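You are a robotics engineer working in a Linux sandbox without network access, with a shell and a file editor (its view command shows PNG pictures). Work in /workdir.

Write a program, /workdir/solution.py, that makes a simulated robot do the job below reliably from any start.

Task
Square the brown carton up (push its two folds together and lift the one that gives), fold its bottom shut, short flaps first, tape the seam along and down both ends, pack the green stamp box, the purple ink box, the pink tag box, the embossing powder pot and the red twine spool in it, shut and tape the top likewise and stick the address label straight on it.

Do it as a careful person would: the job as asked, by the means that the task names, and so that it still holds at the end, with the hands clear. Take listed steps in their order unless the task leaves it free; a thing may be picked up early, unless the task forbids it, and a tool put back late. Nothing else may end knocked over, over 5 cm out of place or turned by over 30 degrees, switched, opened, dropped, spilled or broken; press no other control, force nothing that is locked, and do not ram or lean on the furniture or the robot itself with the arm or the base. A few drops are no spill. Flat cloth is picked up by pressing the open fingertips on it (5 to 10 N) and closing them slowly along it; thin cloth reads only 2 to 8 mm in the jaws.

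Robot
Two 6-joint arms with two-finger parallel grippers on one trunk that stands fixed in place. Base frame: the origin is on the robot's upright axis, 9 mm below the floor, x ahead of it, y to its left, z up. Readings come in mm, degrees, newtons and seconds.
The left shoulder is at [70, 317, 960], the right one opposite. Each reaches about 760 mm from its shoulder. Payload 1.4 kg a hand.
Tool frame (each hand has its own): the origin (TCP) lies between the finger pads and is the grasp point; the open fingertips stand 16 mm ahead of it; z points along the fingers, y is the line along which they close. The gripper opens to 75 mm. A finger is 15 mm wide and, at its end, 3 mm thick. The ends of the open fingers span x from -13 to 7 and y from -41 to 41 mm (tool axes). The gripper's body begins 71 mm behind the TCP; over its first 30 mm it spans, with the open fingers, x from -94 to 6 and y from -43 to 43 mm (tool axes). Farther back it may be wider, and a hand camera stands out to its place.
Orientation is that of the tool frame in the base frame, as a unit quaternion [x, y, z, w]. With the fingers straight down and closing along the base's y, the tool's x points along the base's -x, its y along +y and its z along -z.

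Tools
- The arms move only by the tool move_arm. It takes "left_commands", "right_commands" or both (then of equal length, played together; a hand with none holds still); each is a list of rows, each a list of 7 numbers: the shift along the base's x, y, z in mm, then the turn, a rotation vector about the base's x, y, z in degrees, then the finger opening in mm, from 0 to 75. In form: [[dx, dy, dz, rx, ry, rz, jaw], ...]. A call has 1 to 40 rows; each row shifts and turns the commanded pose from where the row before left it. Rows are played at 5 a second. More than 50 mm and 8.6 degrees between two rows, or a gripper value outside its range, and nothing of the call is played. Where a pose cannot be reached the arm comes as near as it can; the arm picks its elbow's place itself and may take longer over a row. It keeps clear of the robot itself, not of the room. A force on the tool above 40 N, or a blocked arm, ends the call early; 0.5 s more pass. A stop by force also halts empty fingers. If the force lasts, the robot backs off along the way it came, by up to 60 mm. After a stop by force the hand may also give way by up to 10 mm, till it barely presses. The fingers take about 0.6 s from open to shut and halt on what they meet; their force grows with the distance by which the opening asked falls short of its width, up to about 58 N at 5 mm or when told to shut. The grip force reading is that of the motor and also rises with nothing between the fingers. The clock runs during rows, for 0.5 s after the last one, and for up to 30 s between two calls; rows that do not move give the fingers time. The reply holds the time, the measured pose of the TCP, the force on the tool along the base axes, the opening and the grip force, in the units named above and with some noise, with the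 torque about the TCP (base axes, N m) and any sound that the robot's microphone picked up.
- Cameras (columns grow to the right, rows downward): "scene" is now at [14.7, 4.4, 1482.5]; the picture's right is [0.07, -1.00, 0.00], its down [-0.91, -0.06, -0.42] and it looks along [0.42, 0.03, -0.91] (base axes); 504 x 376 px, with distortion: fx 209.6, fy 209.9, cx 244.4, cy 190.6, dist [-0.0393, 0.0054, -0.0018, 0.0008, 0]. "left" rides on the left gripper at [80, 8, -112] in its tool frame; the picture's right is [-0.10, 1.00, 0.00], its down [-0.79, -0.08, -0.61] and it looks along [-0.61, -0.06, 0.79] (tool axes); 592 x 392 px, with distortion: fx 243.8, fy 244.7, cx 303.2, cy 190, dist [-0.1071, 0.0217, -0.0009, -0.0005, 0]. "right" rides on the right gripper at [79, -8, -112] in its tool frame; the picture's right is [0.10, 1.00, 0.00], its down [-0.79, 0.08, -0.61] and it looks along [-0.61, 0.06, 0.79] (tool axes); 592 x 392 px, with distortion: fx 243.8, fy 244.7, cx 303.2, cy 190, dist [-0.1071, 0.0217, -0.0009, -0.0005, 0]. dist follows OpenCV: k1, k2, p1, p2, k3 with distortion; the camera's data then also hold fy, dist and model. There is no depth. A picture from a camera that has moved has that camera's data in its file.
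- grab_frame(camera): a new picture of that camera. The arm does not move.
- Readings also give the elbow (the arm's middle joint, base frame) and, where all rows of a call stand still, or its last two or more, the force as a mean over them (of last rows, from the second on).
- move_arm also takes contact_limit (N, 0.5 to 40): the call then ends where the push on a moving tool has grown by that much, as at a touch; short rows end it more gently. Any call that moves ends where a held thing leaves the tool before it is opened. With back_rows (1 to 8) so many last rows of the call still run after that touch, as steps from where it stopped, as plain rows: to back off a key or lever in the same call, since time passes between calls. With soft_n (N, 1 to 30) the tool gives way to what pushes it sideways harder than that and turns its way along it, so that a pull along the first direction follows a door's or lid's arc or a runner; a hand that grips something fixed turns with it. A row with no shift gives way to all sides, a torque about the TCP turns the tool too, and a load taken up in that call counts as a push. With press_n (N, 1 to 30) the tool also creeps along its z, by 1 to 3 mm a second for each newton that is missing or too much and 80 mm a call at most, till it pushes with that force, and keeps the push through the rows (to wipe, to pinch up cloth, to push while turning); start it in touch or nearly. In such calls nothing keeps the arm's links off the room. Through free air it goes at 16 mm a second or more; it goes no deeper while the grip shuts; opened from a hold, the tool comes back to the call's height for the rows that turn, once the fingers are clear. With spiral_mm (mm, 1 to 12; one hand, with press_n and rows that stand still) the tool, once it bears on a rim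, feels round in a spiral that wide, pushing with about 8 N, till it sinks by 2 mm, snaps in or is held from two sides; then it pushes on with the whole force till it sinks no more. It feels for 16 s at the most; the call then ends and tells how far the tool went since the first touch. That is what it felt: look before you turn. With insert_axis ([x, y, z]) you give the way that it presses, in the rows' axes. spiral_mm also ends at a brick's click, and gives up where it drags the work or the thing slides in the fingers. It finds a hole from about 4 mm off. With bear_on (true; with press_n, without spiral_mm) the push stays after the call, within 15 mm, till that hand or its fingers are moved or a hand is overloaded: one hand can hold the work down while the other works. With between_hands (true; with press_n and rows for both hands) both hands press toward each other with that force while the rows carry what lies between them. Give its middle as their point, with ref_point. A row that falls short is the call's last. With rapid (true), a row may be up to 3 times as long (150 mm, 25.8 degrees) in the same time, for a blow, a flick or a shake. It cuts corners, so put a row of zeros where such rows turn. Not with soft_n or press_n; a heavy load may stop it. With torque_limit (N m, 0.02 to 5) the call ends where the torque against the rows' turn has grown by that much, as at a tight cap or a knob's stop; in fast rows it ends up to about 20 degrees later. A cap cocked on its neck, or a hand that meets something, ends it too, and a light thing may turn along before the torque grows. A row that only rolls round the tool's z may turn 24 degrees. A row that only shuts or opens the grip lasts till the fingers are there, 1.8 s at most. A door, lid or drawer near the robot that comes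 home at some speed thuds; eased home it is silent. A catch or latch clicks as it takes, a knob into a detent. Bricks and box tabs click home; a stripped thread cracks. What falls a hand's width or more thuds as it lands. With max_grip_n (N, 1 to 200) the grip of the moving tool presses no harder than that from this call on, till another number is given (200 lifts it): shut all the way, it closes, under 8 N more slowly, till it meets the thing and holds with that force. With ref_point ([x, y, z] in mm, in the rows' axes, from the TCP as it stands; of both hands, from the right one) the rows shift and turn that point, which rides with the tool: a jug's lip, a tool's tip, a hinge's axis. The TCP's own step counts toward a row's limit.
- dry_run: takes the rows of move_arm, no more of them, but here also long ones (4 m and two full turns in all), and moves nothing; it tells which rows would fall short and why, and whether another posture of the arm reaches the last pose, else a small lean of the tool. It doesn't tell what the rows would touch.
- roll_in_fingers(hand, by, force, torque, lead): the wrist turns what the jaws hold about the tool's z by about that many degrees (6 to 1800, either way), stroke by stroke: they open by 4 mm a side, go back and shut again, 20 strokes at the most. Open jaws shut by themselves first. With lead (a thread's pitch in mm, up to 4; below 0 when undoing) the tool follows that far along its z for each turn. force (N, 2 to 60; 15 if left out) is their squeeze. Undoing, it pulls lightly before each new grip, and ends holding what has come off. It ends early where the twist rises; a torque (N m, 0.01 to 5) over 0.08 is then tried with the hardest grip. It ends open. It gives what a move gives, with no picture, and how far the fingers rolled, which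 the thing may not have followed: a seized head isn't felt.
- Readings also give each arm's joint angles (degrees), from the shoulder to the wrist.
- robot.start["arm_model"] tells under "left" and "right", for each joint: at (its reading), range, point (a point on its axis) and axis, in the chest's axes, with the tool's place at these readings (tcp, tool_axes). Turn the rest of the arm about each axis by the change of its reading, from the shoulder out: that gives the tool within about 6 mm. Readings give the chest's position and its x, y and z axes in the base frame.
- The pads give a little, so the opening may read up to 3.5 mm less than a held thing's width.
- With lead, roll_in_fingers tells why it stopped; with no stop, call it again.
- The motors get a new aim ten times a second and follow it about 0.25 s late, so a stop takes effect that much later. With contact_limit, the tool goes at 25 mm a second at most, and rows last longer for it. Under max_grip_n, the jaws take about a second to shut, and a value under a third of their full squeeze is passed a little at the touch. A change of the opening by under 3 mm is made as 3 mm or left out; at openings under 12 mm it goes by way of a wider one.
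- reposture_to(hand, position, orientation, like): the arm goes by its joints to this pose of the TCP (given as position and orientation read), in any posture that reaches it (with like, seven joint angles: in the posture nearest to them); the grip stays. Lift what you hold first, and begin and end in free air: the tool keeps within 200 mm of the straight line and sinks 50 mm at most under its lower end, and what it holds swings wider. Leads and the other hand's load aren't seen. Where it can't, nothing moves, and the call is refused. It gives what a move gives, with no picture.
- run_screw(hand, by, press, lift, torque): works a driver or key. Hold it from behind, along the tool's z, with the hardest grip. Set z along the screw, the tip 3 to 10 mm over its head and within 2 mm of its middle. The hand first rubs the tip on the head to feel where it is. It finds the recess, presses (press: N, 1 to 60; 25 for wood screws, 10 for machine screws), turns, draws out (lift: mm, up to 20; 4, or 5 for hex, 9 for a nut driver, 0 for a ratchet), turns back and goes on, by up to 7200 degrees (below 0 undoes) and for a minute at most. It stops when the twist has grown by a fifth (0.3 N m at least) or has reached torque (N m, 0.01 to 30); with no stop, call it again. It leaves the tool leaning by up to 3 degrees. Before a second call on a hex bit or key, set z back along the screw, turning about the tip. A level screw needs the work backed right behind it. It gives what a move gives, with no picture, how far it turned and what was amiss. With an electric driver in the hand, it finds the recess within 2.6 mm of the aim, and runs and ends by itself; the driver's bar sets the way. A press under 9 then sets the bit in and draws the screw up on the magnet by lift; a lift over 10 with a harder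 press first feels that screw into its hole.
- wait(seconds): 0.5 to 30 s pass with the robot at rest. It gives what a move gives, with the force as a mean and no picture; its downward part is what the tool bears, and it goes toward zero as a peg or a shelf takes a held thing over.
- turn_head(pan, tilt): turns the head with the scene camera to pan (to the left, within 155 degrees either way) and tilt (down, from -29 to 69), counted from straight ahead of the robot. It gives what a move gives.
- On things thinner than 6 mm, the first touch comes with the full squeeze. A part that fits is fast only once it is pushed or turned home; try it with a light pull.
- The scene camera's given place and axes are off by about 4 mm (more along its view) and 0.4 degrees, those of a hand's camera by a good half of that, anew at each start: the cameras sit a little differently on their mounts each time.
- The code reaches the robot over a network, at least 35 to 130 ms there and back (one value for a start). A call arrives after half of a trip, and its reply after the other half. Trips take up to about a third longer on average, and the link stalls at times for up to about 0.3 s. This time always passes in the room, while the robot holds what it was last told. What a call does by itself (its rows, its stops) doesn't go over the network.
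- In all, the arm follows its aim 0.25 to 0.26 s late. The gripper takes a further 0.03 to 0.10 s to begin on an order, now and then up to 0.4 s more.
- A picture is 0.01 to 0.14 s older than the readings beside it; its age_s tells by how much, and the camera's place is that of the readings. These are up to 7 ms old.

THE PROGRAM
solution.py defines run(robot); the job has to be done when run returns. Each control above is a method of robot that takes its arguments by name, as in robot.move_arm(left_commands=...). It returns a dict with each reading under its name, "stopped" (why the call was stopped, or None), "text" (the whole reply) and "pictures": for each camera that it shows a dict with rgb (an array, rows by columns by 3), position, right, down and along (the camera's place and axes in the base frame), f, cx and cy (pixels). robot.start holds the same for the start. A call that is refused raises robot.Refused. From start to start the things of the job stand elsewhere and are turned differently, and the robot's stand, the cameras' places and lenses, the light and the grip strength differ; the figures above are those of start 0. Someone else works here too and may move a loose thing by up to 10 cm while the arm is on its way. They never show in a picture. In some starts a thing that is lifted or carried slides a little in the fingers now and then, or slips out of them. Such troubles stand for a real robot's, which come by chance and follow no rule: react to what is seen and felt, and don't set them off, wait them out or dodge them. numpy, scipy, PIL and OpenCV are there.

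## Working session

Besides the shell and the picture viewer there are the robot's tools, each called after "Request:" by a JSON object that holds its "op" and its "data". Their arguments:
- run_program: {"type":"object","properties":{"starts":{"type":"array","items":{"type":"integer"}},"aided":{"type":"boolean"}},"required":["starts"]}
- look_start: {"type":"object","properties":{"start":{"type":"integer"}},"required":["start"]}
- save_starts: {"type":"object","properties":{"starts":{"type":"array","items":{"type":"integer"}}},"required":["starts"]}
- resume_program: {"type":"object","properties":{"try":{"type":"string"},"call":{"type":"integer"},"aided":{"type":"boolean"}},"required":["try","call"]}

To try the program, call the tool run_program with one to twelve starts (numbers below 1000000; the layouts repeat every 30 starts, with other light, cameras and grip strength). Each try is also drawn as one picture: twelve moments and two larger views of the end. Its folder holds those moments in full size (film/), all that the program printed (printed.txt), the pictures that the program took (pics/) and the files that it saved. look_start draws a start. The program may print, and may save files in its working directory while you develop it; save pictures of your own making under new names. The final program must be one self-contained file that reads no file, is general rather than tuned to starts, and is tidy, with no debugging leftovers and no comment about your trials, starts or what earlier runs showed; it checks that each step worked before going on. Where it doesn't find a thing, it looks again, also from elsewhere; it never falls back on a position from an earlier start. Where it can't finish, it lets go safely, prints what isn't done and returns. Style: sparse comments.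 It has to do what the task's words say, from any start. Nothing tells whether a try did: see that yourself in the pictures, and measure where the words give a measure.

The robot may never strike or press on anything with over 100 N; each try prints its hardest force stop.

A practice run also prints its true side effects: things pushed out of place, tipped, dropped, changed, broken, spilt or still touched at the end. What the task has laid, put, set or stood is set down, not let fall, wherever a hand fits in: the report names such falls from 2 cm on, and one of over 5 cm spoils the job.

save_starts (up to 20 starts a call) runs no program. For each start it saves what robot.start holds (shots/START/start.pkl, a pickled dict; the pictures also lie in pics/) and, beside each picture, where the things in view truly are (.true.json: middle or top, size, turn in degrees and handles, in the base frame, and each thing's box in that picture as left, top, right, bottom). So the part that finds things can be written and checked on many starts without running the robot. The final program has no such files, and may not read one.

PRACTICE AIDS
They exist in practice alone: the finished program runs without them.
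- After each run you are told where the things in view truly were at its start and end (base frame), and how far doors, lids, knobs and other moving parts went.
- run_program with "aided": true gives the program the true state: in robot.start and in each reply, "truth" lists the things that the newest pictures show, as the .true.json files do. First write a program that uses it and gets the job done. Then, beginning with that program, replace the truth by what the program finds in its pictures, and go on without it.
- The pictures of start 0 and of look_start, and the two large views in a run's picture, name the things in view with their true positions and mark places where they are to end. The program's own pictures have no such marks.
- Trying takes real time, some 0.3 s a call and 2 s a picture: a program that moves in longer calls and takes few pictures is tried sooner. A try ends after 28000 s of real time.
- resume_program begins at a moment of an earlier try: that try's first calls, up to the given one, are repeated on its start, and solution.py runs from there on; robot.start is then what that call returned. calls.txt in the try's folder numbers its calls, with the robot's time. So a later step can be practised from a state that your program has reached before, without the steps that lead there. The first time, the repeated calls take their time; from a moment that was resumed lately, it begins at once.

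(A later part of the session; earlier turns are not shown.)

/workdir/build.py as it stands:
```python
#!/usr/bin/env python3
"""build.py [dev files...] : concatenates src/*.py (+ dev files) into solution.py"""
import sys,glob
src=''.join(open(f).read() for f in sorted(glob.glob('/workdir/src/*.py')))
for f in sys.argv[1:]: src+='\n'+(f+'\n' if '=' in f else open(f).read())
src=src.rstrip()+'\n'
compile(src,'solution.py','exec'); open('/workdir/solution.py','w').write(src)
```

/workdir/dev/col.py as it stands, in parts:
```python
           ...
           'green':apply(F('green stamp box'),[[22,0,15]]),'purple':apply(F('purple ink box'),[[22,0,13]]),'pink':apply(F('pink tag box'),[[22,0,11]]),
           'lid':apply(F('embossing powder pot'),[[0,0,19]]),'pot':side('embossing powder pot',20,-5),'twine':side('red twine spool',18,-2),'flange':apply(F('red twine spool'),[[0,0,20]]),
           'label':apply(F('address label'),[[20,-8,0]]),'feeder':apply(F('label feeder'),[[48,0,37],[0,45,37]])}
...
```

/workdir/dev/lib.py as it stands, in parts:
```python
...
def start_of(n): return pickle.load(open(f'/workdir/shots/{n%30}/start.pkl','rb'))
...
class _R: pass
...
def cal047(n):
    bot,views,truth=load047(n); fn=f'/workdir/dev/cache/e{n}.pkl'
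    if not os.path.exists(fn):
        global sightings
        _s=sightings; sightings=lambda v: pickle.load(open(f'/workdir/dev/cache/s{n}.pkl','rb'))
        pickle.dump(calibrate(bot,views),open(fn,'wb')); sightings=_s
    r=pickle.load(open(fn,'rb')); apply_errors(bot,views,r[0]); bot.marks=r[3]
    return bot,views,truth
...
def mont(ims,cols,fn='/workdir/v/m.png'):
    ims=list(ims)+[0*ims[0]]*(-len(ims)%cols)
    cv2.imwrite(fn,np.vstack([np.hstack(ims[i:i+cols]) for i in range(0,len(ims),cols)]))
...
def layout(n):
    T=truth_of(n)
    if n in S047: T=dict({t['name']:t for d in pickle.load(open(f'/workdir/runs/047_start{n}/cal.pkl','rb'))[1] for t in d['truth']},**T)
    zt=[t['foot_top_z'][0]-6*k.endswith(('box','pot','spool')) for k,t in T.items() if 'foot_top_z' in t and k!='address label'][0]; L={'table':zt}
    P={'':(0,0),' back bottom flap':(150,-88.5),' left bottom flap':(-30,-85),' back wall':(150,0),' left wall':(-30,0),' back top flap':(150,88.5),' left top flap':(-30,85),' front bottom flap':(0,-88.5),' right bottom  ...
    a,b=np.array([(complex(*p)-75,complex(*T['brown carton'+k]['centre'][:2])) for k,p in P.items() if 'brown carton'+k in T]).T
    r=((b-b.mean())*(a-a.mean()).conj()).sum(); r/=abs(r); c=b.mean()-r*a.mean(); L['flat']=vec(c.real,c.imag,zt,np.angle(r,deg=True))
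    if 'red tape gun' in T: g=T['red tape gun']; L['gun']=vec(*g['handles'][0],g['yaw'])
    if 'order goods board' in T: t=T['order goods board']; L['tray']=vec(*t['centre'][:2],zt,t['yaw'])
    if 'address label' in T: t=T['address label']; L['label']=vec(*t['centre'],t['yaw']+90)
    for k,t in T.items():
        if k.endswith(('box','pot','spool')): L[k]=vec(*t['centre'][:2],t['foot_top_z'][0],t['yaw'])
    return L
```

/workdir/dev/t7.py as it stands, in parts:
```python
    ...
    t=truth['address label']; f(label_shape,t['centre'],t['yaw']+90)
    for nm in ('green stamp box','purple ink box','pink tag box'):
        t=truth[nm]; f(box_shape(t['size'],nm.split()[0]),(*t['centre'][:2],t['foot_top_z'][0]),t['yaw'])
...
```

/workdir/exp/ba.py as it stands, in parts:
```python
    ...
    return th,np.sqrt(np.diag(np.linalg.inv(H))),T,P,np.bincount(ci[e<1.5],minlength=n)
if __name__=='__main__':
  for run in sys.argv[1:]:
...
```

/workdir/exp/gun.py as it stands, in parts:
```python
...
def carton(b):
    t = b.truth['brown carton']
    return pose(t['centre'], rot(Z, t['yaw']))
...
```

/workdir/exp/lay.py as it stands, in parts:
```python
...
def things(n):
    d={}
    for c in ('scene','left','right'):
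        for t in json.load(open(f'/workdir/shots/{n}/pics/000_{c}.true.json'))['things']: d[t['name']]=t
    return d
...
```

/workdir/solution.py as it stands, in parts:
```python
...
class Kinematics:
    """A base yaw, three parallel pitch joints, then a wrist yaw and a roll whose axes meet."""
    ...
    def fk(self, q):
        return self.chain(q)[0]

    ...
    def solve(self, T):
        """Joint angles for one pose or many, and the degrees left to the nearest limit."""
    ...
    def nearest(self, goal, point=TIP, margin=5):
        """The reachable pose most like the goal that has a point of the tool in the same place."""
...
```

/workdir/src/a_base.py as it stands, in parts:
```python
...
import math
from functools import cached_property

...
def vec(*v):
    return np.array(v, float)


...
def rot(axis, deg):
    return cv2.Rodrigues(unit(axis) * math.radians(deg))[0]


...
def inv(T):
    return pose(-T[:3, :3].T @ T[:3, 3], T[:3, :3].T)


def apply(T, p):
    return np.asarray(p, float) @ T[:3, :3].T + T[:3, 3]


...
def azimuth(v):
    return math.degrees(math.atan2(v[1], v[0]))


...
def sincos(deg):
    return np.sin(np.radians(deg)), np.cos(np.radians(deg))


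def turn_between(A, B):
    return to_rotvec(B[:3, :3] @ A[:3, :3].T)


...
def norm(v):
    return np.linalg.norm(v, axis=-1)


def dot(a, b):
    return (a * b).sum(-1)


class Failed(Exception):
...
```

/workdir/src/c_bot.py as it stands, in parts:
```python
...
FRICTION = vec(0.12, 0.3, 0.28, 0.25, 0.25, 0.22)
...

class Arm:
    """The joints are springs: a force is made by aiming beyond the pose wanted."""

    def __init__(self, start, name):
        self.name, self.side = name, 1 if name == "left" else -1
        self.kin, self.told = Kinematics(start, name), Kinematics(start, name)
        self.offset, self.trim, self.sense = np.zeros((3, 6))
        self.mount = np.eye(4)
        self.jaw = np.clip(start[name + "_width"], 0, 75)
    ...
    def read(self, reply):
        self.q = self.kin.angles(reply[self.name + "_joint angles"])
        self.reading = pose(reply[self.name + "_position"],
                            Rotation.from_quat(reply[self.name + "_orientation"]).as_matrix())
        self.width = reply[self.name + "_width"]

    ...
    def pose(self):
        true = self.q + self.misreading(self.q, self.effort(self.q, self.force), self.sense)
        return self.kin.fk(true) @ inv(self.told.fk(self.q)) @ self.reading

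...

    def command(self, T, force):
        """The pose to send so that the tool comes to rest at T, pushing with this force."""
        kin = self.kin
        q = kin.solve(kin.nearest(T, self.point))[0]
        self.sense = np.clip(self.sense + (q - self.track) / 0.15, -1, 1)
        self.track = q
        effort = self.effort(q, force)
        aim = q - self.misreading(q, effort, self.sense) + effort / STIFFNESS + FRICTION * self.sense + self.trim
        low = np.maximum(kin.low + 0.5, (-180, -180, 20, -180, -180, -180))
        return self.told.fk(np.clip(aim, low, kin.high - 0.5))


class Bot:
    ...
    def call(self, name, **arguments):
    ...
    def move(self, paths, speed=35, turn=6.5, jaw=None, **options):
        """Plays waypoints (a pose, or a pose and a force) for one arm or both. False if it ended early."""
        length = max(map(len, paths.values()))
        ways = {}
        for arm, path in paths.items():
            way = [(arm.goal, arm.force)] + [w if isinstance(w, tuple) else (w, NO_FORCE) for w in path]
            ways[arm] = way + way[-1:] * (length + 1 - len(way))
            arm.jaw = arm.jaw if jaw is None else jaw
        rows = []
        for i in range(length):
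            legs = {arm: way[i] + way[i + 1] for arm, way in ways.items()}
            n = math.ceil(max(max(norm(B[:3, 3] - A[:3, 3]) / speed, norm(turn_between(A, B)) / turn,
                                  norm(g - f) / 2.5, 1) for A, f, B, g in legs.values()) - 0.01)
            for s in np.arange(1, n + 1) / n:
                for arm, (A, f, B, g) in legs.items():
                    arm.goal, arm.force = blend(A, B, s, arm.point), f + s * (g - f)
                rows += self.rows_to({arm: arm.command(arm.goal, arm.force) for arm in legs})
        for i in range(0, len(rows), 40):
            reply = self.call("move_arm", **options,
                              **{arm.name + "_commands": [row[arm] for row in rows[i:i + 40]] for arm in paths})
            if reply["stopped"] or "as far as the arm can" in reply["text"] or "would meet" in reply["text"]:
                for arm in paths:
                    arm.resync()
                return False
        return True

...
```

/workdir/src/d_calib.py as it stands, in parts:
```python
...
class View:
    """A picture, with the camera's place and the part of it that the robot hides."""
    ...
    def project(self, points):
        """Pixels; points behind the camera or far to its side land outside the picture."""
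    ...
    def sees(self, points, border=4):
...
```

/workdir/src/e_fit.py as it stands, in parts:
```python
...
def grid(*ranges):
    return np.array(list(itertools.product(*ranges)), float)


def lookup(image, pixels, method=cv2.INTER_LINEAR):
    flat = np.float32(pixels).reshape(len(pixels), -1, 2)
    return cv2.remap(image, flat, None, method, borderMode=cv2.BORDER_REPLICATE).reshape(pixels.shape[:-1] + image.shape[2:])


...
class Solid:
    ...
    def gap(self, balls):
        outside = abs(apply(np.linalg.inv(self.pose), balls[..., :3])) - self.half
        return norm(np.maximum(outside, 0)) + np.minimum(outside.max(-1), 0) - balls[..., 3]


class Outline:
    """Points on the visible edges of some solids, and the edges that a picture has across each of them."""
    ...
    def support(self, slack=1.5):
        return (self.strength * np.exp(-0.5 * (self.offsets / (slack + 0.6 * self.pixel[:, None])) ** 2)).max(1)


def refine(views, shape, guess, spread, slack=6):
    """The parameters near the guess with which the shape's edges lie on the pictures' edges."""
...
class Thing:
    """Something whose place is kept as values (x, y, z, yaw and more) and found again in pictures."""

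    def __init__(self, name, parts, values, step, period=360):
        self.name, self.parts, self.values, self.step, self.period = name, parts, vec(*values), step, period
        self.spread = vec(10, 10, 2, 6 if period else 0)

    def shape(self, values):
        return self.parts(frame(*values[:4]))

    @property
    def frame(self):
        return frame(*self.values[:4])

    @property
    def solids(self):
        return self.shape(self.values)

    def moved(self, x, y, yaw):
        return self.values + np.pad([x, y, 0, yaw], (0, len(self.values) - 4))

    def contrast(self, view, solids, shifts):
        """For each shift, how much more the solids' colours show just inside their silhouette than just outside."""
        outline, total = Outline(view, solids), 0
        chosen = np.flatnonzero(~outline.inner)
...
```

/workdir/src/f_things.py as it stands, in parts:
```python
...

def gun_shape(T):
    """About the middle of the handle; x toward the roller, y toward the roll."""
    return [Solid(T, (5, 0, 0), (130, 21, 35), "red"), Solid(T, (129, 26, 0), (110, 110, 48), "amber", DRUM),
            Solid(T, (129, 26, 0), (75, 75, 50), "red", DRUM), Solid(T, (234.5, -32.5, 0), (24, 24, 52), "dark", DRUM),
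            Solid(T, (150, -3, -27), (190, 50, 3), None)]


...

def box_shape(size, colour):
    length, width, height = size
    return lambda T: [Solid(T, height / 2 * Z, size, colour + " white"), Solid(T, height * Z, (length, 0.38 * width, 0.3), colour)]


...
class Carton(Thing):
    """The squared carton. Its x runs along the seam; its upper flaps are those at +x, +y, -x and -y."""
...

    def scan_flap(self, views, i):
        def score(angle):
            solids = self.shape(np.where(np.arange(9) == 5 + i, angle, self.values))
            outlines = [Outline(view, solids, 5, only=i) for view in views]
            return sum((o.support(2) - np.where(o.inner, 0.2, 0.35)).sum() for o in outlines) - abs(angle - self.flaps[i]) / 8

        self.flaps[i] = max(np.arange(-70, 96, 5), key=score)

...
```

View /workdir/v/m.png

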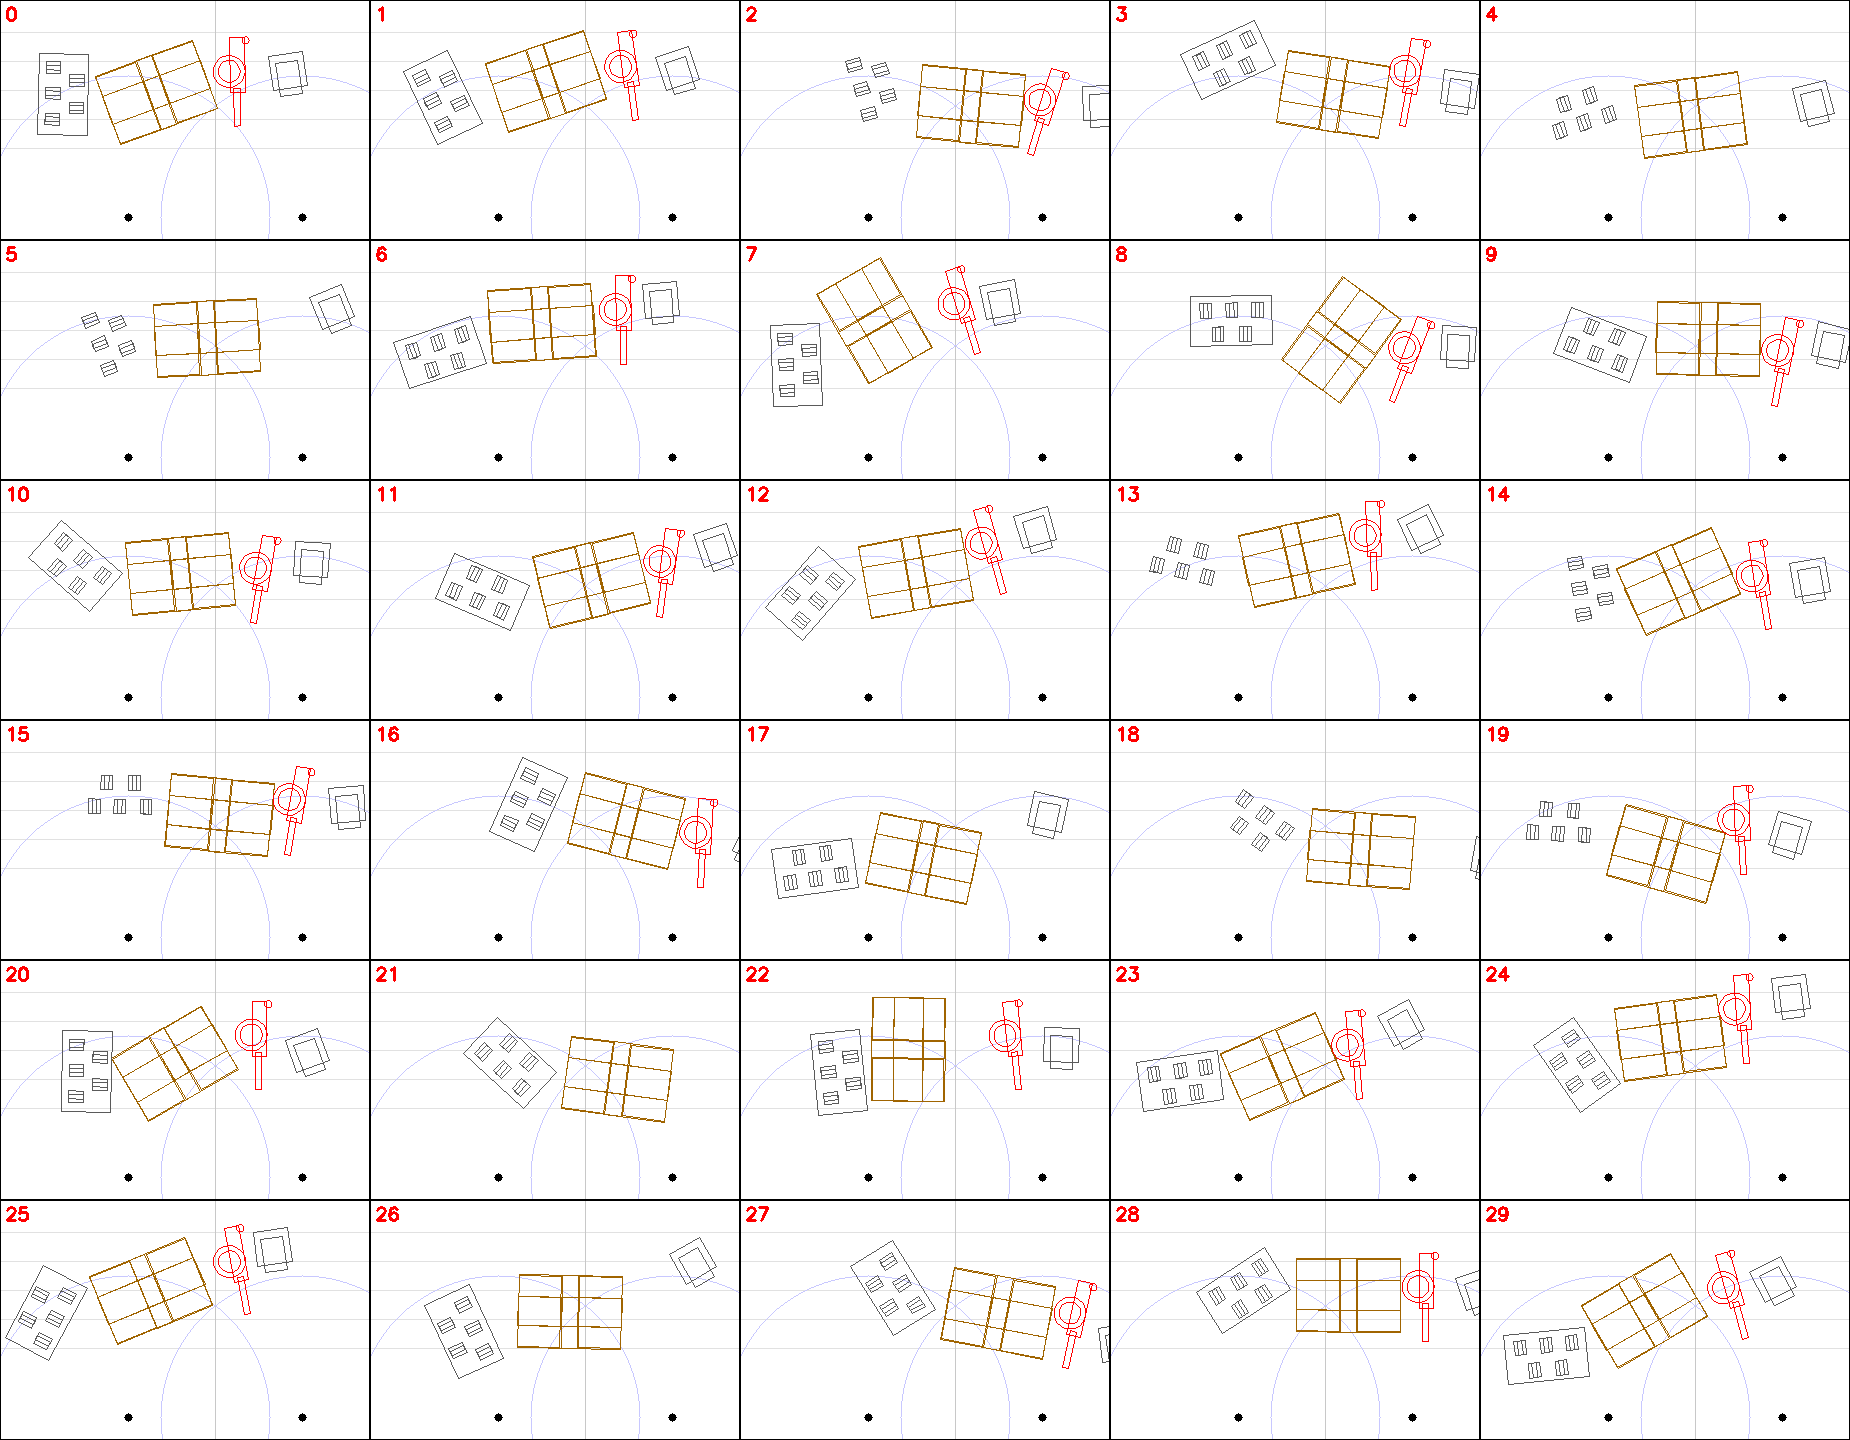

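```bash
cd /workdir
cat > dev/t10.py <<'EOF'
exec(open('/workdir/dev/lib.py').read())
ims=[]
for n in (7,25,16,22):
    bot,views,truth=cal047(n); v=views[0]; zt=truth['red tape gun']['foot_top_z'][0]; s=.45
    g=np.stack(np.meshgrid(np.arange(900,-900,-1/s),np.arange(1050,0,-1/s)),-1)[...,::-1]
    im=lookup(np.ascontiguousarray(v.rgb[...,::-1]),v.project(np.concatenate([g,zt+0*g[...,:1]],-1)),cv2.INTER_CUBIC)
    for x in range(0,1100,100):
        for y in range(-800,900,100): cv2.drawMarker(im,(int((900-y)*s),int((1050-x)*s)),(255,0,0) if x%500 or y%500 else (0,255,0),0,7)
    for p in bot.marks[(bot.marks[:,2]>zt+10)&(abs(bot.marks).max(1)<2000)]: cv2.circle(im,(int((900-p[1])*s),int((1050-p[0])*s)),1,(0,0,255))
    ims.append(im)
mont(ims,2)
EOF
OMP_NUM_THREADS=1 python3 dev/t10.py && echo ok
```

```text
ok
```

View /workdir/v/m.png

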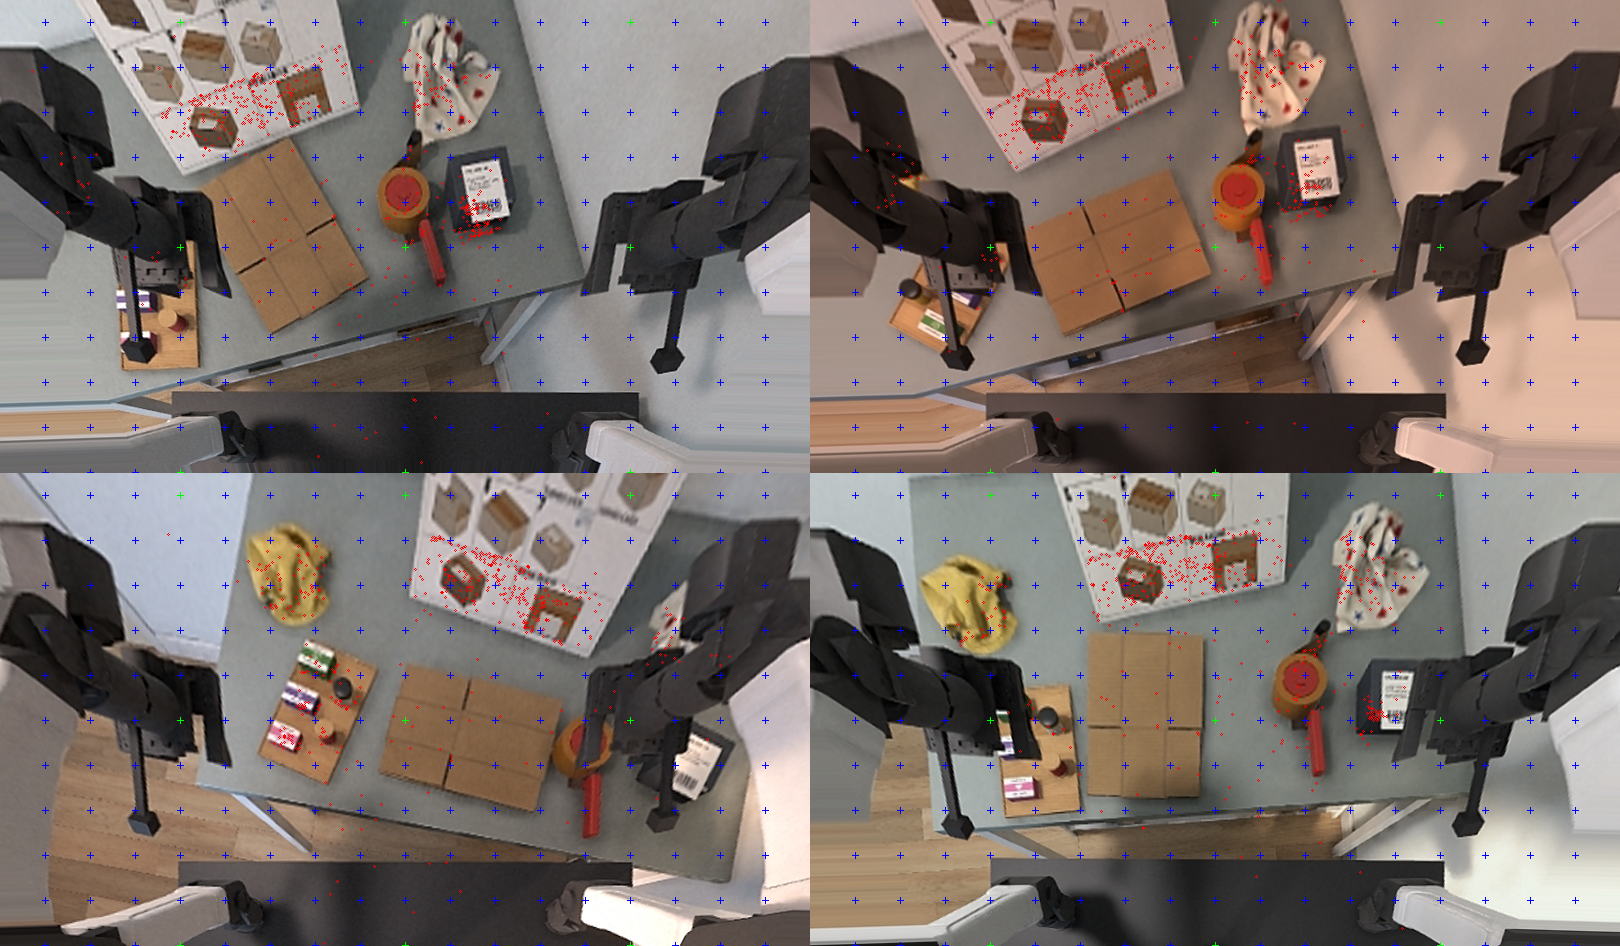

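```bash
cd /workdir
python3 - <<'EOF'
p='/workdir/src/c_bot.py'; s=open(p).read()
s=s.replace('''class Arm:''','''def detour(start, end, room, spread, wanted):
    """A short path that keeps the room wanted, or as much as its ends allow; and what it lacks of that."""
    s = np.linspace(0, 1, 21)
    bends = np.array([np.interp(s, (0, 0.25, 0.75, 1), shape) for shape in ((0, 1, 0, 0), (0, 0, 1, 0))]).T
    line = start + s[:, None] * (end - start)
    direct = room(line[None])[0]
    need = np.minimum(wanted, np.minimum(direct[0] + 2 * wanted * s, direct[-1] + 2 * wanted * (1 - s)))
    best, lack, random = np.zeros((2, len(start))), need - direct, np.random.default_rng(0)
    for scale in (1, 1, 0.6, 0.4, 0.25, 0.15) if lack.max() > 0.15 * wanted else ():
        tries = best + scale * np.linspace(0, 1.3, 90)[:, None, None] * random.normal(0, spread, (90,) + best.shape)
        paths = line + bends @ tries
        lacks = np.maximum(need - room(paths), 0)
        i = (dot(lacks, lacks) + 20 * norm(np.diff(paths, axis=1) / spread).sum(1)).argmin()
        best, lack = tries[i], lacks[i]
    return line + bends @ best, lack.max()


def apart(balls, others):
    a, b = balls[..., :3], np.swapaxes(others[..., :3], -1, -2)
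    squared = dot(a, a)[..., None] + (b * b).sum(-2)[..., None, :] - 2 * a @ b
    return (np.sqrt(abs(squared)) - balls[..., 3:] - others[..., None, :, 3]).min((-1, -2))


class Arm:''')
s=s.replace('''    def command(self''','''    def mirrored(self, q):
        return vec(*q) * (-self.side, 1, 1, 1, -self.side, -self.side)

    def room(self, q, solids, other=None, jaw=None):
        """Millimetres between the arm in these postures and the solids or the other arm's balls."""
        balls = self.kin.balls(q, self.jaw if jaw is None else jaw, self.held)[..., 6:, :]
        gaps = [solid.gap(balls).min(-1) for solid in solids]
        return np.min(gaps + ([] if other is None else [apart(balls, other) - 10]), 0)

    def command(self''')
s=s.rstrip()+'''

    def settle(self, *arms, times=2):
        """Takes out what friction and load leave between the goal and the pose reached."""
        for _ in range(times):
            for arm in arms:
                miss = arm.track - arm.kin.solve(arm.pose)[0]
                beyond = miss * arm.sense < 0
                arm.trim = arm.trim + np.where(beyond, miss - np.clip(miss, -FRICTION, FRICTION), miss)
                arm.sense = np.where(beyond & (abs(miss) > 0.12), np.sign(miss), arm.sense)
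            self.move({arm: [arm.goal] for arm in arms})

    def travel(self, goals, solids, jaw=None):
        """Moves one arm or both to free poses, by the joints and around what is in the way."""
        def room(q):
            limits = np.minimum(q - arm.kin.low, arm.kin.high - q).min(-1)
            return np.minimum(arm.room(q, solids, other), 10 * np.minimum(limits, q[..., 2] - 28))

        plans = []
        for order in itertools.permutations(goals):
            paths, worst = {}, 0
            other = next((arm.balls() for arm in self.arms if arm not in goals), None)
            for arm in order:
                end = arm.kin.solve(arm.kin.nearest(goals[arm], arm.point))[0]
                paths[arm], lack = detour(arm.track, end, room, vec(10, 14, 18, 18, 14, 20), 25)
                other, worst = arm.kin.balls(paths[arm], arm.jaw, arm.held), max(worst, lack)
            plans.append((worst, paths))
            if worst < 8:
                break
        worst, paths = min(plans, key=lambda plan: plan[0])
        if worst > 24:
            raise Failed("there is no free way for the arm")
        ways = {arm: arm.kin.fk(path) for arm, path in paths.items()}
        rows = np.max([[max(norm(B[:3, 3] - A[:3, 3]) / 42, norm(turn_between(A, B)) / 7.5, 1e-3) for A, B in zip(way, way[1:])]
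                       for way in ways.values()], 0)
        pace = np.r_[0.4, np.ones(int(rows.sum())), 0.5, 0.2]
        stops = np.interp(pace.cumsum() / pace.sum(), np.r_[0, rows.cumsum() / rows.sum()], range(21))
        for arm in paths:
            arm.trim = 0 * arm.trim
        return self.move({arm: list(arm.kin.fk(np.array([np.interp(stops, range(21), q) for q in path.T]).T))
                          for arm, path in paths.items()}, 49, 8.5, jaw)


'''
open(p,'w').write(s)
EOF
cat > src/g_bench.py <<'EOF'
# ---------------------------------------------------------------- the bench

PARKED = 0, -12, 85, 78, 45, -90
SURVEY = [(0, -5, 130, 45, 55, -70), (0, 35, 80, 70, 50, -100), (20, -10, 135, -5, 15, -95), (20, 0, 80, 60, 20, -90),
          (15, 35, 45, 70, -20, -65), (40, 0, 110, 35, -45, -100), (20, 35, 95, 15, -30, -95), (45, 15, 140, -25, -50, -55),
          (20, 10, 95, 50, 0, 0), (0, -20, 115, 65, 0, 0), (0, 25, 50, 80, 40, 20), (35, 10, 60, 75, -10, 40),
          (25, 45, 60, 65, -25, 65), (30, -5, 140, -5, -15, 90), (15, 35, 100, -10, 25, 55), (5, 5, 145, -30, 40, 80),
          (10, 30, 80, 25, 50, 100), (5, -10, 120, 35, 55, 90)]
ROBOT_BODY = [Solid(np.eye(4), (0, 0, 800), (304, 820, 150)), Solid(np.eye(4), (-20, 0, 1200), (130, 130, 800))]
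BOXES = {"green": ("green stamp box", (66, 46, 30)), "purple": ("purple ink box", (70, 38, 26)),
         "pink": ("pink tag box", (62, 42, 22))}
FREE_DEPTH = 435


def table_edge(views, z):
    """A frame on the table's front edge, with x pointing into the table."""
    lines = grid(np.arange(170, 440, 4), np.arange(-25, 25.1, 0.5))
    s, c = sincos(lines[:, 1:])
    along, score = np.arange(-280, 420, 20), 0
    for view in views:
        def plain(depth):
            points = np.stack([lines[:, :1] + depth * c - along * s, depth * s + along * c, 0 * along * c + z], -1)
            return lookup(image, view.project(points))

        colours = view.colours
        image = np.float32(np.where(view.clear, colours.light - colours.strength, np.nan))
        inside = plain(5)
        score += np.nan_to_num(np.clip(inside - plain(-5) - abs(inside - plain(16)), 0, 0.25)).mean(1)
    x, yaw = lines[score.argmax()]
    return frame(x, 0, z, yaw)


class Bench(Bot):
    """The robot with what it knows of the table and the things on it."""

    def __init__(self, robot):
        super().__init__(robot)
        self.things, self.fixed = [], ROBOT_BODY + [Solid(np.eye(4), (700, 0, 720), (1000, 2000, 200))]

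    def look(self, *cameras):
        names = [getattr(camera, "name", camera) for camera in cameras or ("scene", *self.arms)]
        return [View(self, name, self.call("grab_frame", camera=name)["pictures"][name]) for name in names]

    def obstacles(self, *ignored):
        return self.fixed + [solid for thing in self.things if thing not in ignored for solid in thing.bulk]

    def reach(self, goals, jaw=None):
        if not self.travel(goals, self.obstacles(), jaw) and not self.travel(goals, self.obstacles(), jaw):
            raise Failed("the arm was stopped on its way")

    def reach_both(self, goal_of, jaw=0):
        self.reach({arm: goal_of(arm) for arm in self.arms}, jaw)

    def park(self, *arms):
        self.reach({arm: arm.kin.fk(arm.mirrored(PARKED)) for arm in arms or self.arms})

    def survey(self):
        self.call("turn_head", pan=0, tilt=55)
        views = []
        for posture in SURVEY:
            self.reach_both(lambda arm: arm.kin.fk(arm.mirrored(posture)))
            views += self.look(*self.arms)
        self.park()
        views += self.look()
        calibrate(self, views)
        for arm in self.arms:
            arm.goal = arm.pose
            arm.track = arm.kin.solve(arm.goal)[0]
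        self.take_stock(views)

    def take_stock(self, views):
        def discover(thing, reach):
            middle = thing.values[None, :3]
            if not thing.fit(views[-3:], reach, 180, 0.4) and not thing.fit([v for v in views if v.sees(middle)[0]][::3], reach, 180, 0.35):
                raise Failed(f"the {thing.name} is not to be seen")
            self.things.append(thing)
            return thing

        def measure(thing):
            showing = [view for view in views if view.sees(thing.values[None, :3])[0]]
            thing.values = refine(showing, thing.shape, thing.values, thing.spread + (0, 0, 8, 0), 5)

        self.carton = flat = discover(Thing("carton", flat_shape, (460, 80, 740, -90), 14, 180), 300)
        measure(flat)
        if slit_darkness(views[-3:], flat.frame, 30) > slit_darkness(views[-3:], flat.frame, -30):
            flat.values[3] += 180
            measure(flat)
        x, y, self.table = flat.values[:3]
        self.gun = discover(Thing("tape gun", gun_shape, (x - 80, y - 300, self.table + 29, 0), 10), 220)
        self.label = discover(Thing("address label", label_shape, (x + 40, y - 460, self.table + 76, 0), 10, 180), 220)
        self.tray = discover(Thing("tray", tray_shape, (x, y + 350, self.table, 0), 12, 180), 240)
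        on_tray = self.tray.values + (0, 0, 6, 0)
        self.boxes = [discover(Thing(name, box_shape(size, colour), on_tray, 6, 180), 190) for colour, (name, size) in BOXES.items()]
        self.drums = [discover(Thing(name, shape, on_tray, 5, 0), 170)
                      for name, shape in (("embossing powder pot", pot_shape), ("red twine spool", spool_shape))]
        for thing in self.gun, self.label:
            measure(thing)
        self.edge = table_edge(views[-3:], self.table)
        wall = apply(inv(self.edge), self.label.values[:3])[1] - 160
        self.fixed = ROBOT_BODY + [Solid(self.edge, (500, 0, -100), (1000, 3000, 200)),
                                   Solid(self.edge @ pose(FREE_DEPTH * X, rot(Y, 12)), (100, 0, 150), (200, 3000, 400)),
                                   Solid(self.edge, (0, wall - 100, 0), (3000, 200, 3000))]


EOF
python3 - <<'EOF'
p='/workdir/src/f_things.py'; s=open(p).read()
s=s.replace('''def gun_shape''','''def slit_darkness(views, T, x):
    points = apply(T, grid((-110, -90, -70, 70, 90, 110), x + np.arange(-9, 10), [11])[:, (1, 0, 2)]).reshape(6, -1, 3)
    light = np.vstack([lookup(view.colours.light, view.project(points))[view.sees(points).all(1)] for view in views])
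    return np.mean(np.median(light, 1) - light.min(1))


def gun_shape''')
s=s.replace('''    def scan_flap''','''    @property
    def bulk(self):
        solids = self.solids
        corners = apply(inv(self.frame), np.vstack([solid.corners for solid in solids[4:]]))
        return solids[:4] + [Solid(self.frame, (corners.min(0) + corners.max(0)) / 2, np.ptp(corners, axis=0))]

    def scan_flap''')
open(p,'w').write(s)
p='/workdir/src/e_fit.py'; s=open(p).read()
s=s.replace('''    def moved(''','''    bulk = solids

    def moved(''')
open(p,'w').write(s)
EOF
cat > dev/hooks.py <<'EOF'
# ---- dev hooks (never in the final program)
import pickle, base64, zlib, io, time, traceback
np.set_printoptions(precision=1, suppress=True, linewidth=220)
_D = dict(n=0, t=0, k=0, truth={})
def log(*a):
    s = " ".join(" ".join(str(x).split()) if isinstance(x, np.ndarray) else '%.2f' % x if isinstance(x, float) else str(x) for x in a).replace('[ ', '[').replace('. ', ' ').replace('.]', ']')
    with open("log.txt", "a") as f: f.write('%d t%.0f %s\n' % (_D['n'], _D['t'], s))
class _Spy:
    def __init__(s, r): s.r = r; s.start = r.start; s.Refused = r.Refused
    def __getattr__(s, name):
        def f(**kw):
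            r = getattr(s.r, name)(**kw); _D['n'] += 1; _D['t'] = r.get('time_s', _D['t'])
            for t in r.get('truth') or []: _D['truth'][t['name']] = dict(t, n=_D['n'])
            odd = {k: r[k] for k in r if k not in ('text', 'time_s', 'chest position', 'chest axes', 'head pan, tilt', 'truth', 'pictures', 'taken') and r[k] is not None and not k.endswith(('_position', '_orientation', '_ft_force', '_wrist_torque', '_width', '_grasp_force', '_joint angles', '_elbow', "tool's z of", 'mean force'))}
            if odd: log('  !!', odd)
            return r
        return f
def _strip(v):
    w = object.__new__(View); w.__dict__ = {k: x for k, x in v.__dict__.items() if k not in ('bot', 'arm', 'colours', 'clear')}; return w
class _P(pickle.Pickler):
    def persistent_id(s, o):
        if isinstance(o, _Spy): return '_robot'
        if (isinstance(o, type) or type(o) is type(log)) and globals().get(o.__name__) is o and o.__module__ == log.__module__: return o.__name__
class _U(pickle.Unpickler):
    def persistent_load(s, name): return globals().get(name)
def dump(o, fn):
    with open(fn, 'wb') as f: _P(f).dump(o)
def _overlay(v, solids, size=400):
    c = np.vstack([s.corners for s in solids]); p = (c.min(0) + c.max(0)) / 2; r = max(norm(c - p).max(), 60)
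    u = v.project(p); s = size / 2.2 / (r * v.K[0, 0] / norm(p - v.eye)); M = np.array([[s, 0, size / 2 - s * u[0]], [0, s, size / 2 - s * u[1]]])
    im = cv2.warpAffine(np.ascontiguousarray(v.rgb[..., ::-1]), M, (size, size), flags=cv2.INTER_CUBIC); o = Outline(v, solids, 4)
    for u, i, s in zip(v.project(o.points) @ M[:, :2].T + M[:, 2], o.inner, o.support() if len(o.points) else []):
        cv2.circle(im, tuple((u * 16).astype(int)), 10, (255, 255, 0) if i else (0, 255, 0) if s > .3 else (0, 0, 255), -1, cv2.LINE_AA, 4)
    return im
def _true(name):
    T = {k: t for k, t in _D['truth'].items() if t['n'] > _D['n'] - 3}
    if name == 'carton':
        t = T.get('brown carton inside')
        return (str(t['top']) + ' %d ' % t['yaw'] if t else '') + ' '.join('%s=%d' % (''.join(w[0] for w in n.split()[2:]).upper()[:2], t['now']) for n, t in sorted(T.items()) if 'now' in t and abs(t['now']) > 1.5 and 'back wall' not in n and 'right wall' not in n)
    return [(t.get('handles', [t['centre']])[0], t['yaw']) for k, t in T.items() if name in k] or ''
def _watch(cls):
    old = cls.fit
    def fit(self, views, *a, **kw):
        before = self.values.copy(); ok = old(self, views, *a, **kw)
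        if type(self).fit is fit:
            log('  fit', self.name, 'ok' if ok else 'NO', float(self.score), self.values, 'd', (self.values - before)[:4], _true(self.name))
            fn = 'f%03d_%s' % (_D['n'], self.name.split()[0])
            cv2.imwrite(fn + '.jpg', np.hstack([_overlay(v, self.solids) for v in views[:3]]))
            dump((self, before, [_strip(v) for v in views[:3]], a, kw), fn + '.pkl')
        return ok
    cls.fit = fit
def run(robot):
    for cls in (Thing, Carton): _watch(cls)
    globals()['_robot'] = spy = _Spy(robot)
    if RESUME:
        job, _D['n'], first = _U(io.BytesIO(zlib.decompress(base64.b64decode(RESUME)))).load()
    else: job, first = Job(spy), 0
    _cal = calibrate
    def cal(bot, views):
        r = _cal(bot, views); dump([_strip(v) for v in views], 'survey.pkl'); log('  cal', bot.left.offset, bot.right.offset); return r
    globals()['calibrate'] = cal
    try:
        for i, (words, step) in enumerate(job.steps()):
            if i < first: continue
            dump((job, _D['n'], i), 'state%d.pkl' % i)
            if i > UNTIL: break
            log('STEP', i, words); step()
        print('reached', i, _D['n'], _D['t'])
    except Exception as e:
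        log('FAILED', traceback.format_exc(-3)); print('FAILED', i, _D['n'], repr(e))
EOF
cat > src/z_job.py <<'EOF'
class Job(Bench):
    def steps(self):
        return [("look at the bench", self.survey)]
EOF
python3 - <<'EOF'
p='/workdir/src/f_things.py'; s=open(p).read()
s=s.replace('''def box_shape(size, colour):
    length, width, height = size
    return lambda T: [''','''def box_shape(size, colour, T):
    length, width, height = size
    return [''')
open(p,'w').write(s)
p='/workdir/src/g_bench.py'; s=open(p).read()
s=s.replace("box_shape(size, colour), on_tray","partial(box_shape, size, colour), on_tray")
open(p,'w').write(s)
p='/workdir/src/a_base.py'; s=open(p).read()
s=s.replace("import cached_property","import cached_property, partial")
open(p,'w').write(s)
EOF
cat > dev.sh <<'EOF'
#!/bin/bash
# dev.sh UNTIL [run step] : builds a development solution.py; with run+step it embeds that state and prints the call to resume from
cd /workdir; R='""'
if [ -n "$2" ]; then R=$(python3 -c "
import base64,zlib;print(repr(base64.b64encode(zlib.compress(open('runs/$2/state$3.pkl','rb').read())).decode()))")
OMP_NUM_THREADS=1 python3 -c "
exec(open('dev/lib.py').read()); print('resume at call',load('runs/$2/state$3.pkl')[1])"; fi
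echo "RESUME=$R" > /tmp/res.py; ./build.py /tmp/res.py "UNTIL=$1" dev/hooks.py $EXTRA
EOF
chmod +x dev.sh; cat >> dev/lib.py <<'EOF'
class _U(pickle.Unpickler):
    def persistent_load(s, name): return globals().get(name)
def load(fn): return _U(open(fn,'rb')).load()
EOF
cat > dev/fake.py <<'EOF'
"""kinematic dry run: fake.py UNTIL [layouts...]"""
exec(open('/workdir/dev/lib.py').read())
import traceback
class Fake:
    class Refused(Exception): pass
    def __init__(s,n):
        s.start=start_of(n); s.t=0; s.calls=0; s.pics=0; s.notes={}
        s.kin={h:Kinematics(s.start,h) for h in ('left','right')}
        s.T={h:pose(s.start[h+'_position'],Rotation.from_quat(s.start[h+'_orientation']).as_matrix()) for h in s.kin}; s.w={h:75 for h in s.kin}
    def reply(s):
        r=dict(stopped=None,text='',time_s=s.t)
        for h,K in s.kin.items():
            T=s.job.__dict__[h].kin.fk(s.job.__dict__[h].track); q=K.solve(T)[0]*K.signs+(0,0,0,0,90,0)
            r.update({h+'_position':T[:3,3],h+'_orientation':Rotation.from_matrix(T[:3,:3]).as_quat(),h+'_width':s.w[h],h+'_joint angles':np.insert(q,2,0)})
        return r
    def note(s,k,v):
        k=(s.step,k)
        if v<s.notes.get(k,(1e9,))[0]: s.notes[k]=(v,[f.name+str(f.lineno) for f in traceback.extract_stack() if '/src/' in f.filename and 'c_bot' not in f.filename and not f.name.startswith(('reach','<'))][-1])
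    def move_arm(s,**kw):
        for h in s.kin:
            for row in kw.get(h+'_commands',[]):
                assert norm(row[:3])<=50 and norm(row[3:6])<=8.6 and 0<=row[6]<=75
                s.w[h]=row[6]; n=len(kw[h+'_commands'])
        s.t+=.2*n+.6; s.calls+=1
        return s.reply()
    def turn_head(s,**kw): return s.reply()
    def wait(s,**kw): return s.reply()
def full_layout(n):
    fs=sorted(f for k in range(n,3000,30) for f in glob.glob(f'/workdir/runs/*_start{k}/state1.pkl'))
    L=layout(n)
    if fs:
        j=load(fs[-1])[0]; L.update({k:getattr(j,k).values for k in ('gun','tray','label')},edge=j.edge,flat=j.carton.values,table=j.table)
    if 'tray' not in L: v=L['purple ink box']; L['tray']=vec(*apply(frame(*v),(36,0,-6)),v[3])
    if 'gun' not in L:
        d=L['label']-L['flat']; a=azimuth(d)+83; L['gun']=vec(*apply(frame(*L['label'][:3],a),(-100,170,-47)),a)
    if 'edge' not in L:
        a=np.clip(azimuth(L['label']-L['tray'])+87,-16,16); F=frame(0,0,L['table'],a)
        d=min(apply(inv(F),np.vstack([s.corners for s in f(frame(*L[k]))]))[:,0].min() for k,f in (('flat',flat_shape),('gun',gun_shape),('tray',tray_shape)))
        L['edge']=F@pose((d-35,0,0))
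    for k,p in (('green stamp box',(-36,88)),('purple ink box',(-36,0)),('pink tag box',(-36,-90)),('embossing powder pot',(45,50)),('red twine spool',(45,-45))):
        L[k]=vec(*apply(frame(*L['tray']),(*p,6)),L['tray'][3])
    return L
def fake_run(n,until,verbose=False):
    r=Fake(n); job=r.job=Job(r); L=full_layout(n); r.step=0
    def stock(views):
        job.table=L['table']; job.carton=Thing('carton',flat_shape,L['flat'],14,180); job.gun=Thing('tape gun',gun_shape,L['gun'],10); job.label=Thing('address label',label_shape,L['label'],10); job.tray=Thing('tray',tray_shape,L['tray'],12)
        job.boxes=[Thing(name,partial(box_shape,size,c),L[name],6,180) for c,(name,size) in BOXES.items()]
        job.drums=[Thing(name,sh,L[name],5,0) for name,sh in (("embossing powder pot", pot_shape), ("red twine spool", spool_shape))]
        job.things=[job.carton,job.gun,job.label,job.tray]+job.boxes+job.drums; job.fence(L['edge'])
    job.take_stock=stock
    def look(*c): r.pics+=len(c) or 3; return []
    job.look=look
    def command(arm,T,force):
        out=_command(arm,T,force); A=arm.kin.fk(arm.track); other=job.arms[arm.side>0]; B=arm.kin.balls(arm.track,arm.jaw,arm.held); h=arm.name[0]
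        r.note(h+' miss',-norm(apply(A,arm.point)-apply(T,arm.point))+2); r.note(h+' turn',-norm(turn_between(A,T))+8)
        r.note('arms',apart(B,other.kin.balls(other.track,other.jaw,other.held))-5)
        for nm,so in list(zip(('platform','pillar','table','back','wall'),[[x] for x in job.fixed]))+[(t.name.split()[-1],t.bulk) for t in job.things if t is not job.carton]:
            if nm!='table': r.note(h+' '+nm,min(x.gap(B[6:]).min() for x in so)-3)
        return out
    Arm.command=command
    patch(job,r)
    try:
        for r.step,(w,step) in enumerate(job.steps()[:until+1]): step()
    except Failed as e: print('  FAILED',e,[f.name+str(f.lineno) for f in traceback.extract_tb(e.__traceback__)][1:-1])
    print(n,'t%d c%d p%d'%(r.t,r.calls,r.pics),getattr(job,'station',''),*['| %d %s %d %s'%(*k,*v) for k,v in r.notes.items() if v[0]<0 and k[0]>=int(os.environ.get('FROM',0)) and not any(a in k[1] and v[1].startswith(b) for a,b in EXPECTED)])
    return job
_command=Arm.command
calibrate=lambda *a: None
Thing.fit=Carton.fit=lambda *a,**k: True
exec(open('/workdir/dev/fake_patch.py').read())
if __name__=='__main__':
    for n in list(map(int,sys.argv[2:])) or range(30): fake_run(n,int(sys.argv[1]))
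EOF
echo "EXPECTED=[]
def patch(job,r): pass" > dev/fake_patch.py
python3 - <<'EOF'
p='/workdir/src/g_bench.py'; s=open(p).read()
a=s.index("        self.edge = table_edge")
s=s[:a]+'''        self.fence(table_edge(views[-3:], self.table))

    def fence(self, edge):
        """Keeps the arms off the table, its far part and whatever lies beyond the label feeder."""
        self.edge, side = edge, apply(inv(edge), self.label.values[:3])[1] - 160
        self.fixed = ROBOT_BODY + [Solid(edge, (500, 0, -100), (1000, 3000, 200)),
                                   Solid(edge @ pose(FREE_DEPTH * X, rot(Y, 12)), (100, 0, 150), (200, 3000, 400)),
                                   Solid(edge, (0, side - 100, 0), (3000, 200, 3000))]


'''
open(p,'w').write(s)
EOF
export OMP_NUM_THREADS=1; time python3 dev/fake.py 0 0 1 2 4 5 7 10 13
cat > dev/t3.py <<'EOF'
exec(open('/workdir/dev/lib.py').read())
r=_R(); r.start=start_of(7); b=Bot(r); a=b.right
for q in [PARKED]+SURVEY:
    B=a.kin.balls(vec(*q),0); print(q,a.kin.fk(vec(*q))[:3,3].round(),'wall %d'%((B[:,1]+546-.287*B[:,0])*.96-B[:,3]).min(),'low %d'%(B[6:,2]-B[6:,3]).min(),'far %d'%(B[:,0]+B[:,3]).max(),'mid %d'%(-B[:,1]-B[:,3]).min())
EOF
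python3 dev/t3.py
```

```text
0 t49 c19 p39 
1 t49 c19 p39 
2 t49 c19 p39 
4 t49 c19 p39 
5 t49 c19 p39 
7 t49 c19 p39 
10 t49 c19 p39 
13 t49 c19 p39 
(0, -12, 85, 78, 45, -90) [ 350. -214. 1152.] wall 65 low 1140 far 374 mid 188
(0, -5, 130, 45, 55, -70) [ 312. -187.  929.] wall 100 low 905 far 409 mid 173
(0, 35, 80, 70, 50, -100) [ 468. -200.  913.] wall 37 low 901 far 577 mid 183
(20, -10, 135, -5, 15, -95) [ 458. -154. 1009.] wall 110 low 997 far 471 mid 107
(20, 0, 80, 60, 20, -90) [ 438. -146. 1138.] wall 118 low 1124 far 450 mid 99
(15, 35, 45, 70, -20, -65) [ 562. -263. 1081.] wall 66 low 1066 far 578 mid 137
(40, 0, 110, 35, -45, -100) [ 438. -176. 1069.] wall 183 low 1033 far 452 mid 27
(20, 35, 95, 15, -30, -95) [ 584. -238.  906.] wall 94 low 892 far 596 mid 96
(45, 15, 140, -25, -50, -55) [ 412. -161.  900.] wall 193 low 888 far 427 mid 20
(20, 10, 95, 50, 0, 0) [ 417. -170.  978.] wall 180 low 963 far 483 mid 116
(0, -20, 115, 65, 0, 0) [ 280. -300. 1006.] wall 104 low 990 far 365 mid 255
(0, 25, 50, 80, 40, 20) [ 456. -182. 1129.] wall 63 low 1115 far 542 mid 168
(35, 10, 60, 75, -10, 40) [ 378.  -79. 1142.] wall 190 low 1127 far 420 mid 50
(25, 45, 60, 65, -25, 65) [ 511. -127.  900.] wall 186 low 885 far 585 mid 17
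(30, -5, 140, -5, -15, 90) [ 407. -100.  934.] wall 174 low 921 far 421 mid 16
(15, 35, 100, -10, 25, 55) [559. -60. 904.] wall 171 low 892 far 596 mid 47
(5, 5, 145, -30, 40, 80) [ 410. -129.  947.] wall 126 low 925 far 445 mid 115
(10, 30, 80, 25, 50, 100) [ 538.  -58. 1062.] wall 134 low 1016 far 591 mid 43
(5, -10, 120, 35, 55, 90) [ 346. -113. 1083.] wall 125 low 1038 far 418 mid 98
real	0m11.480s
user	0m10.753s
sys	0m0.632s
```

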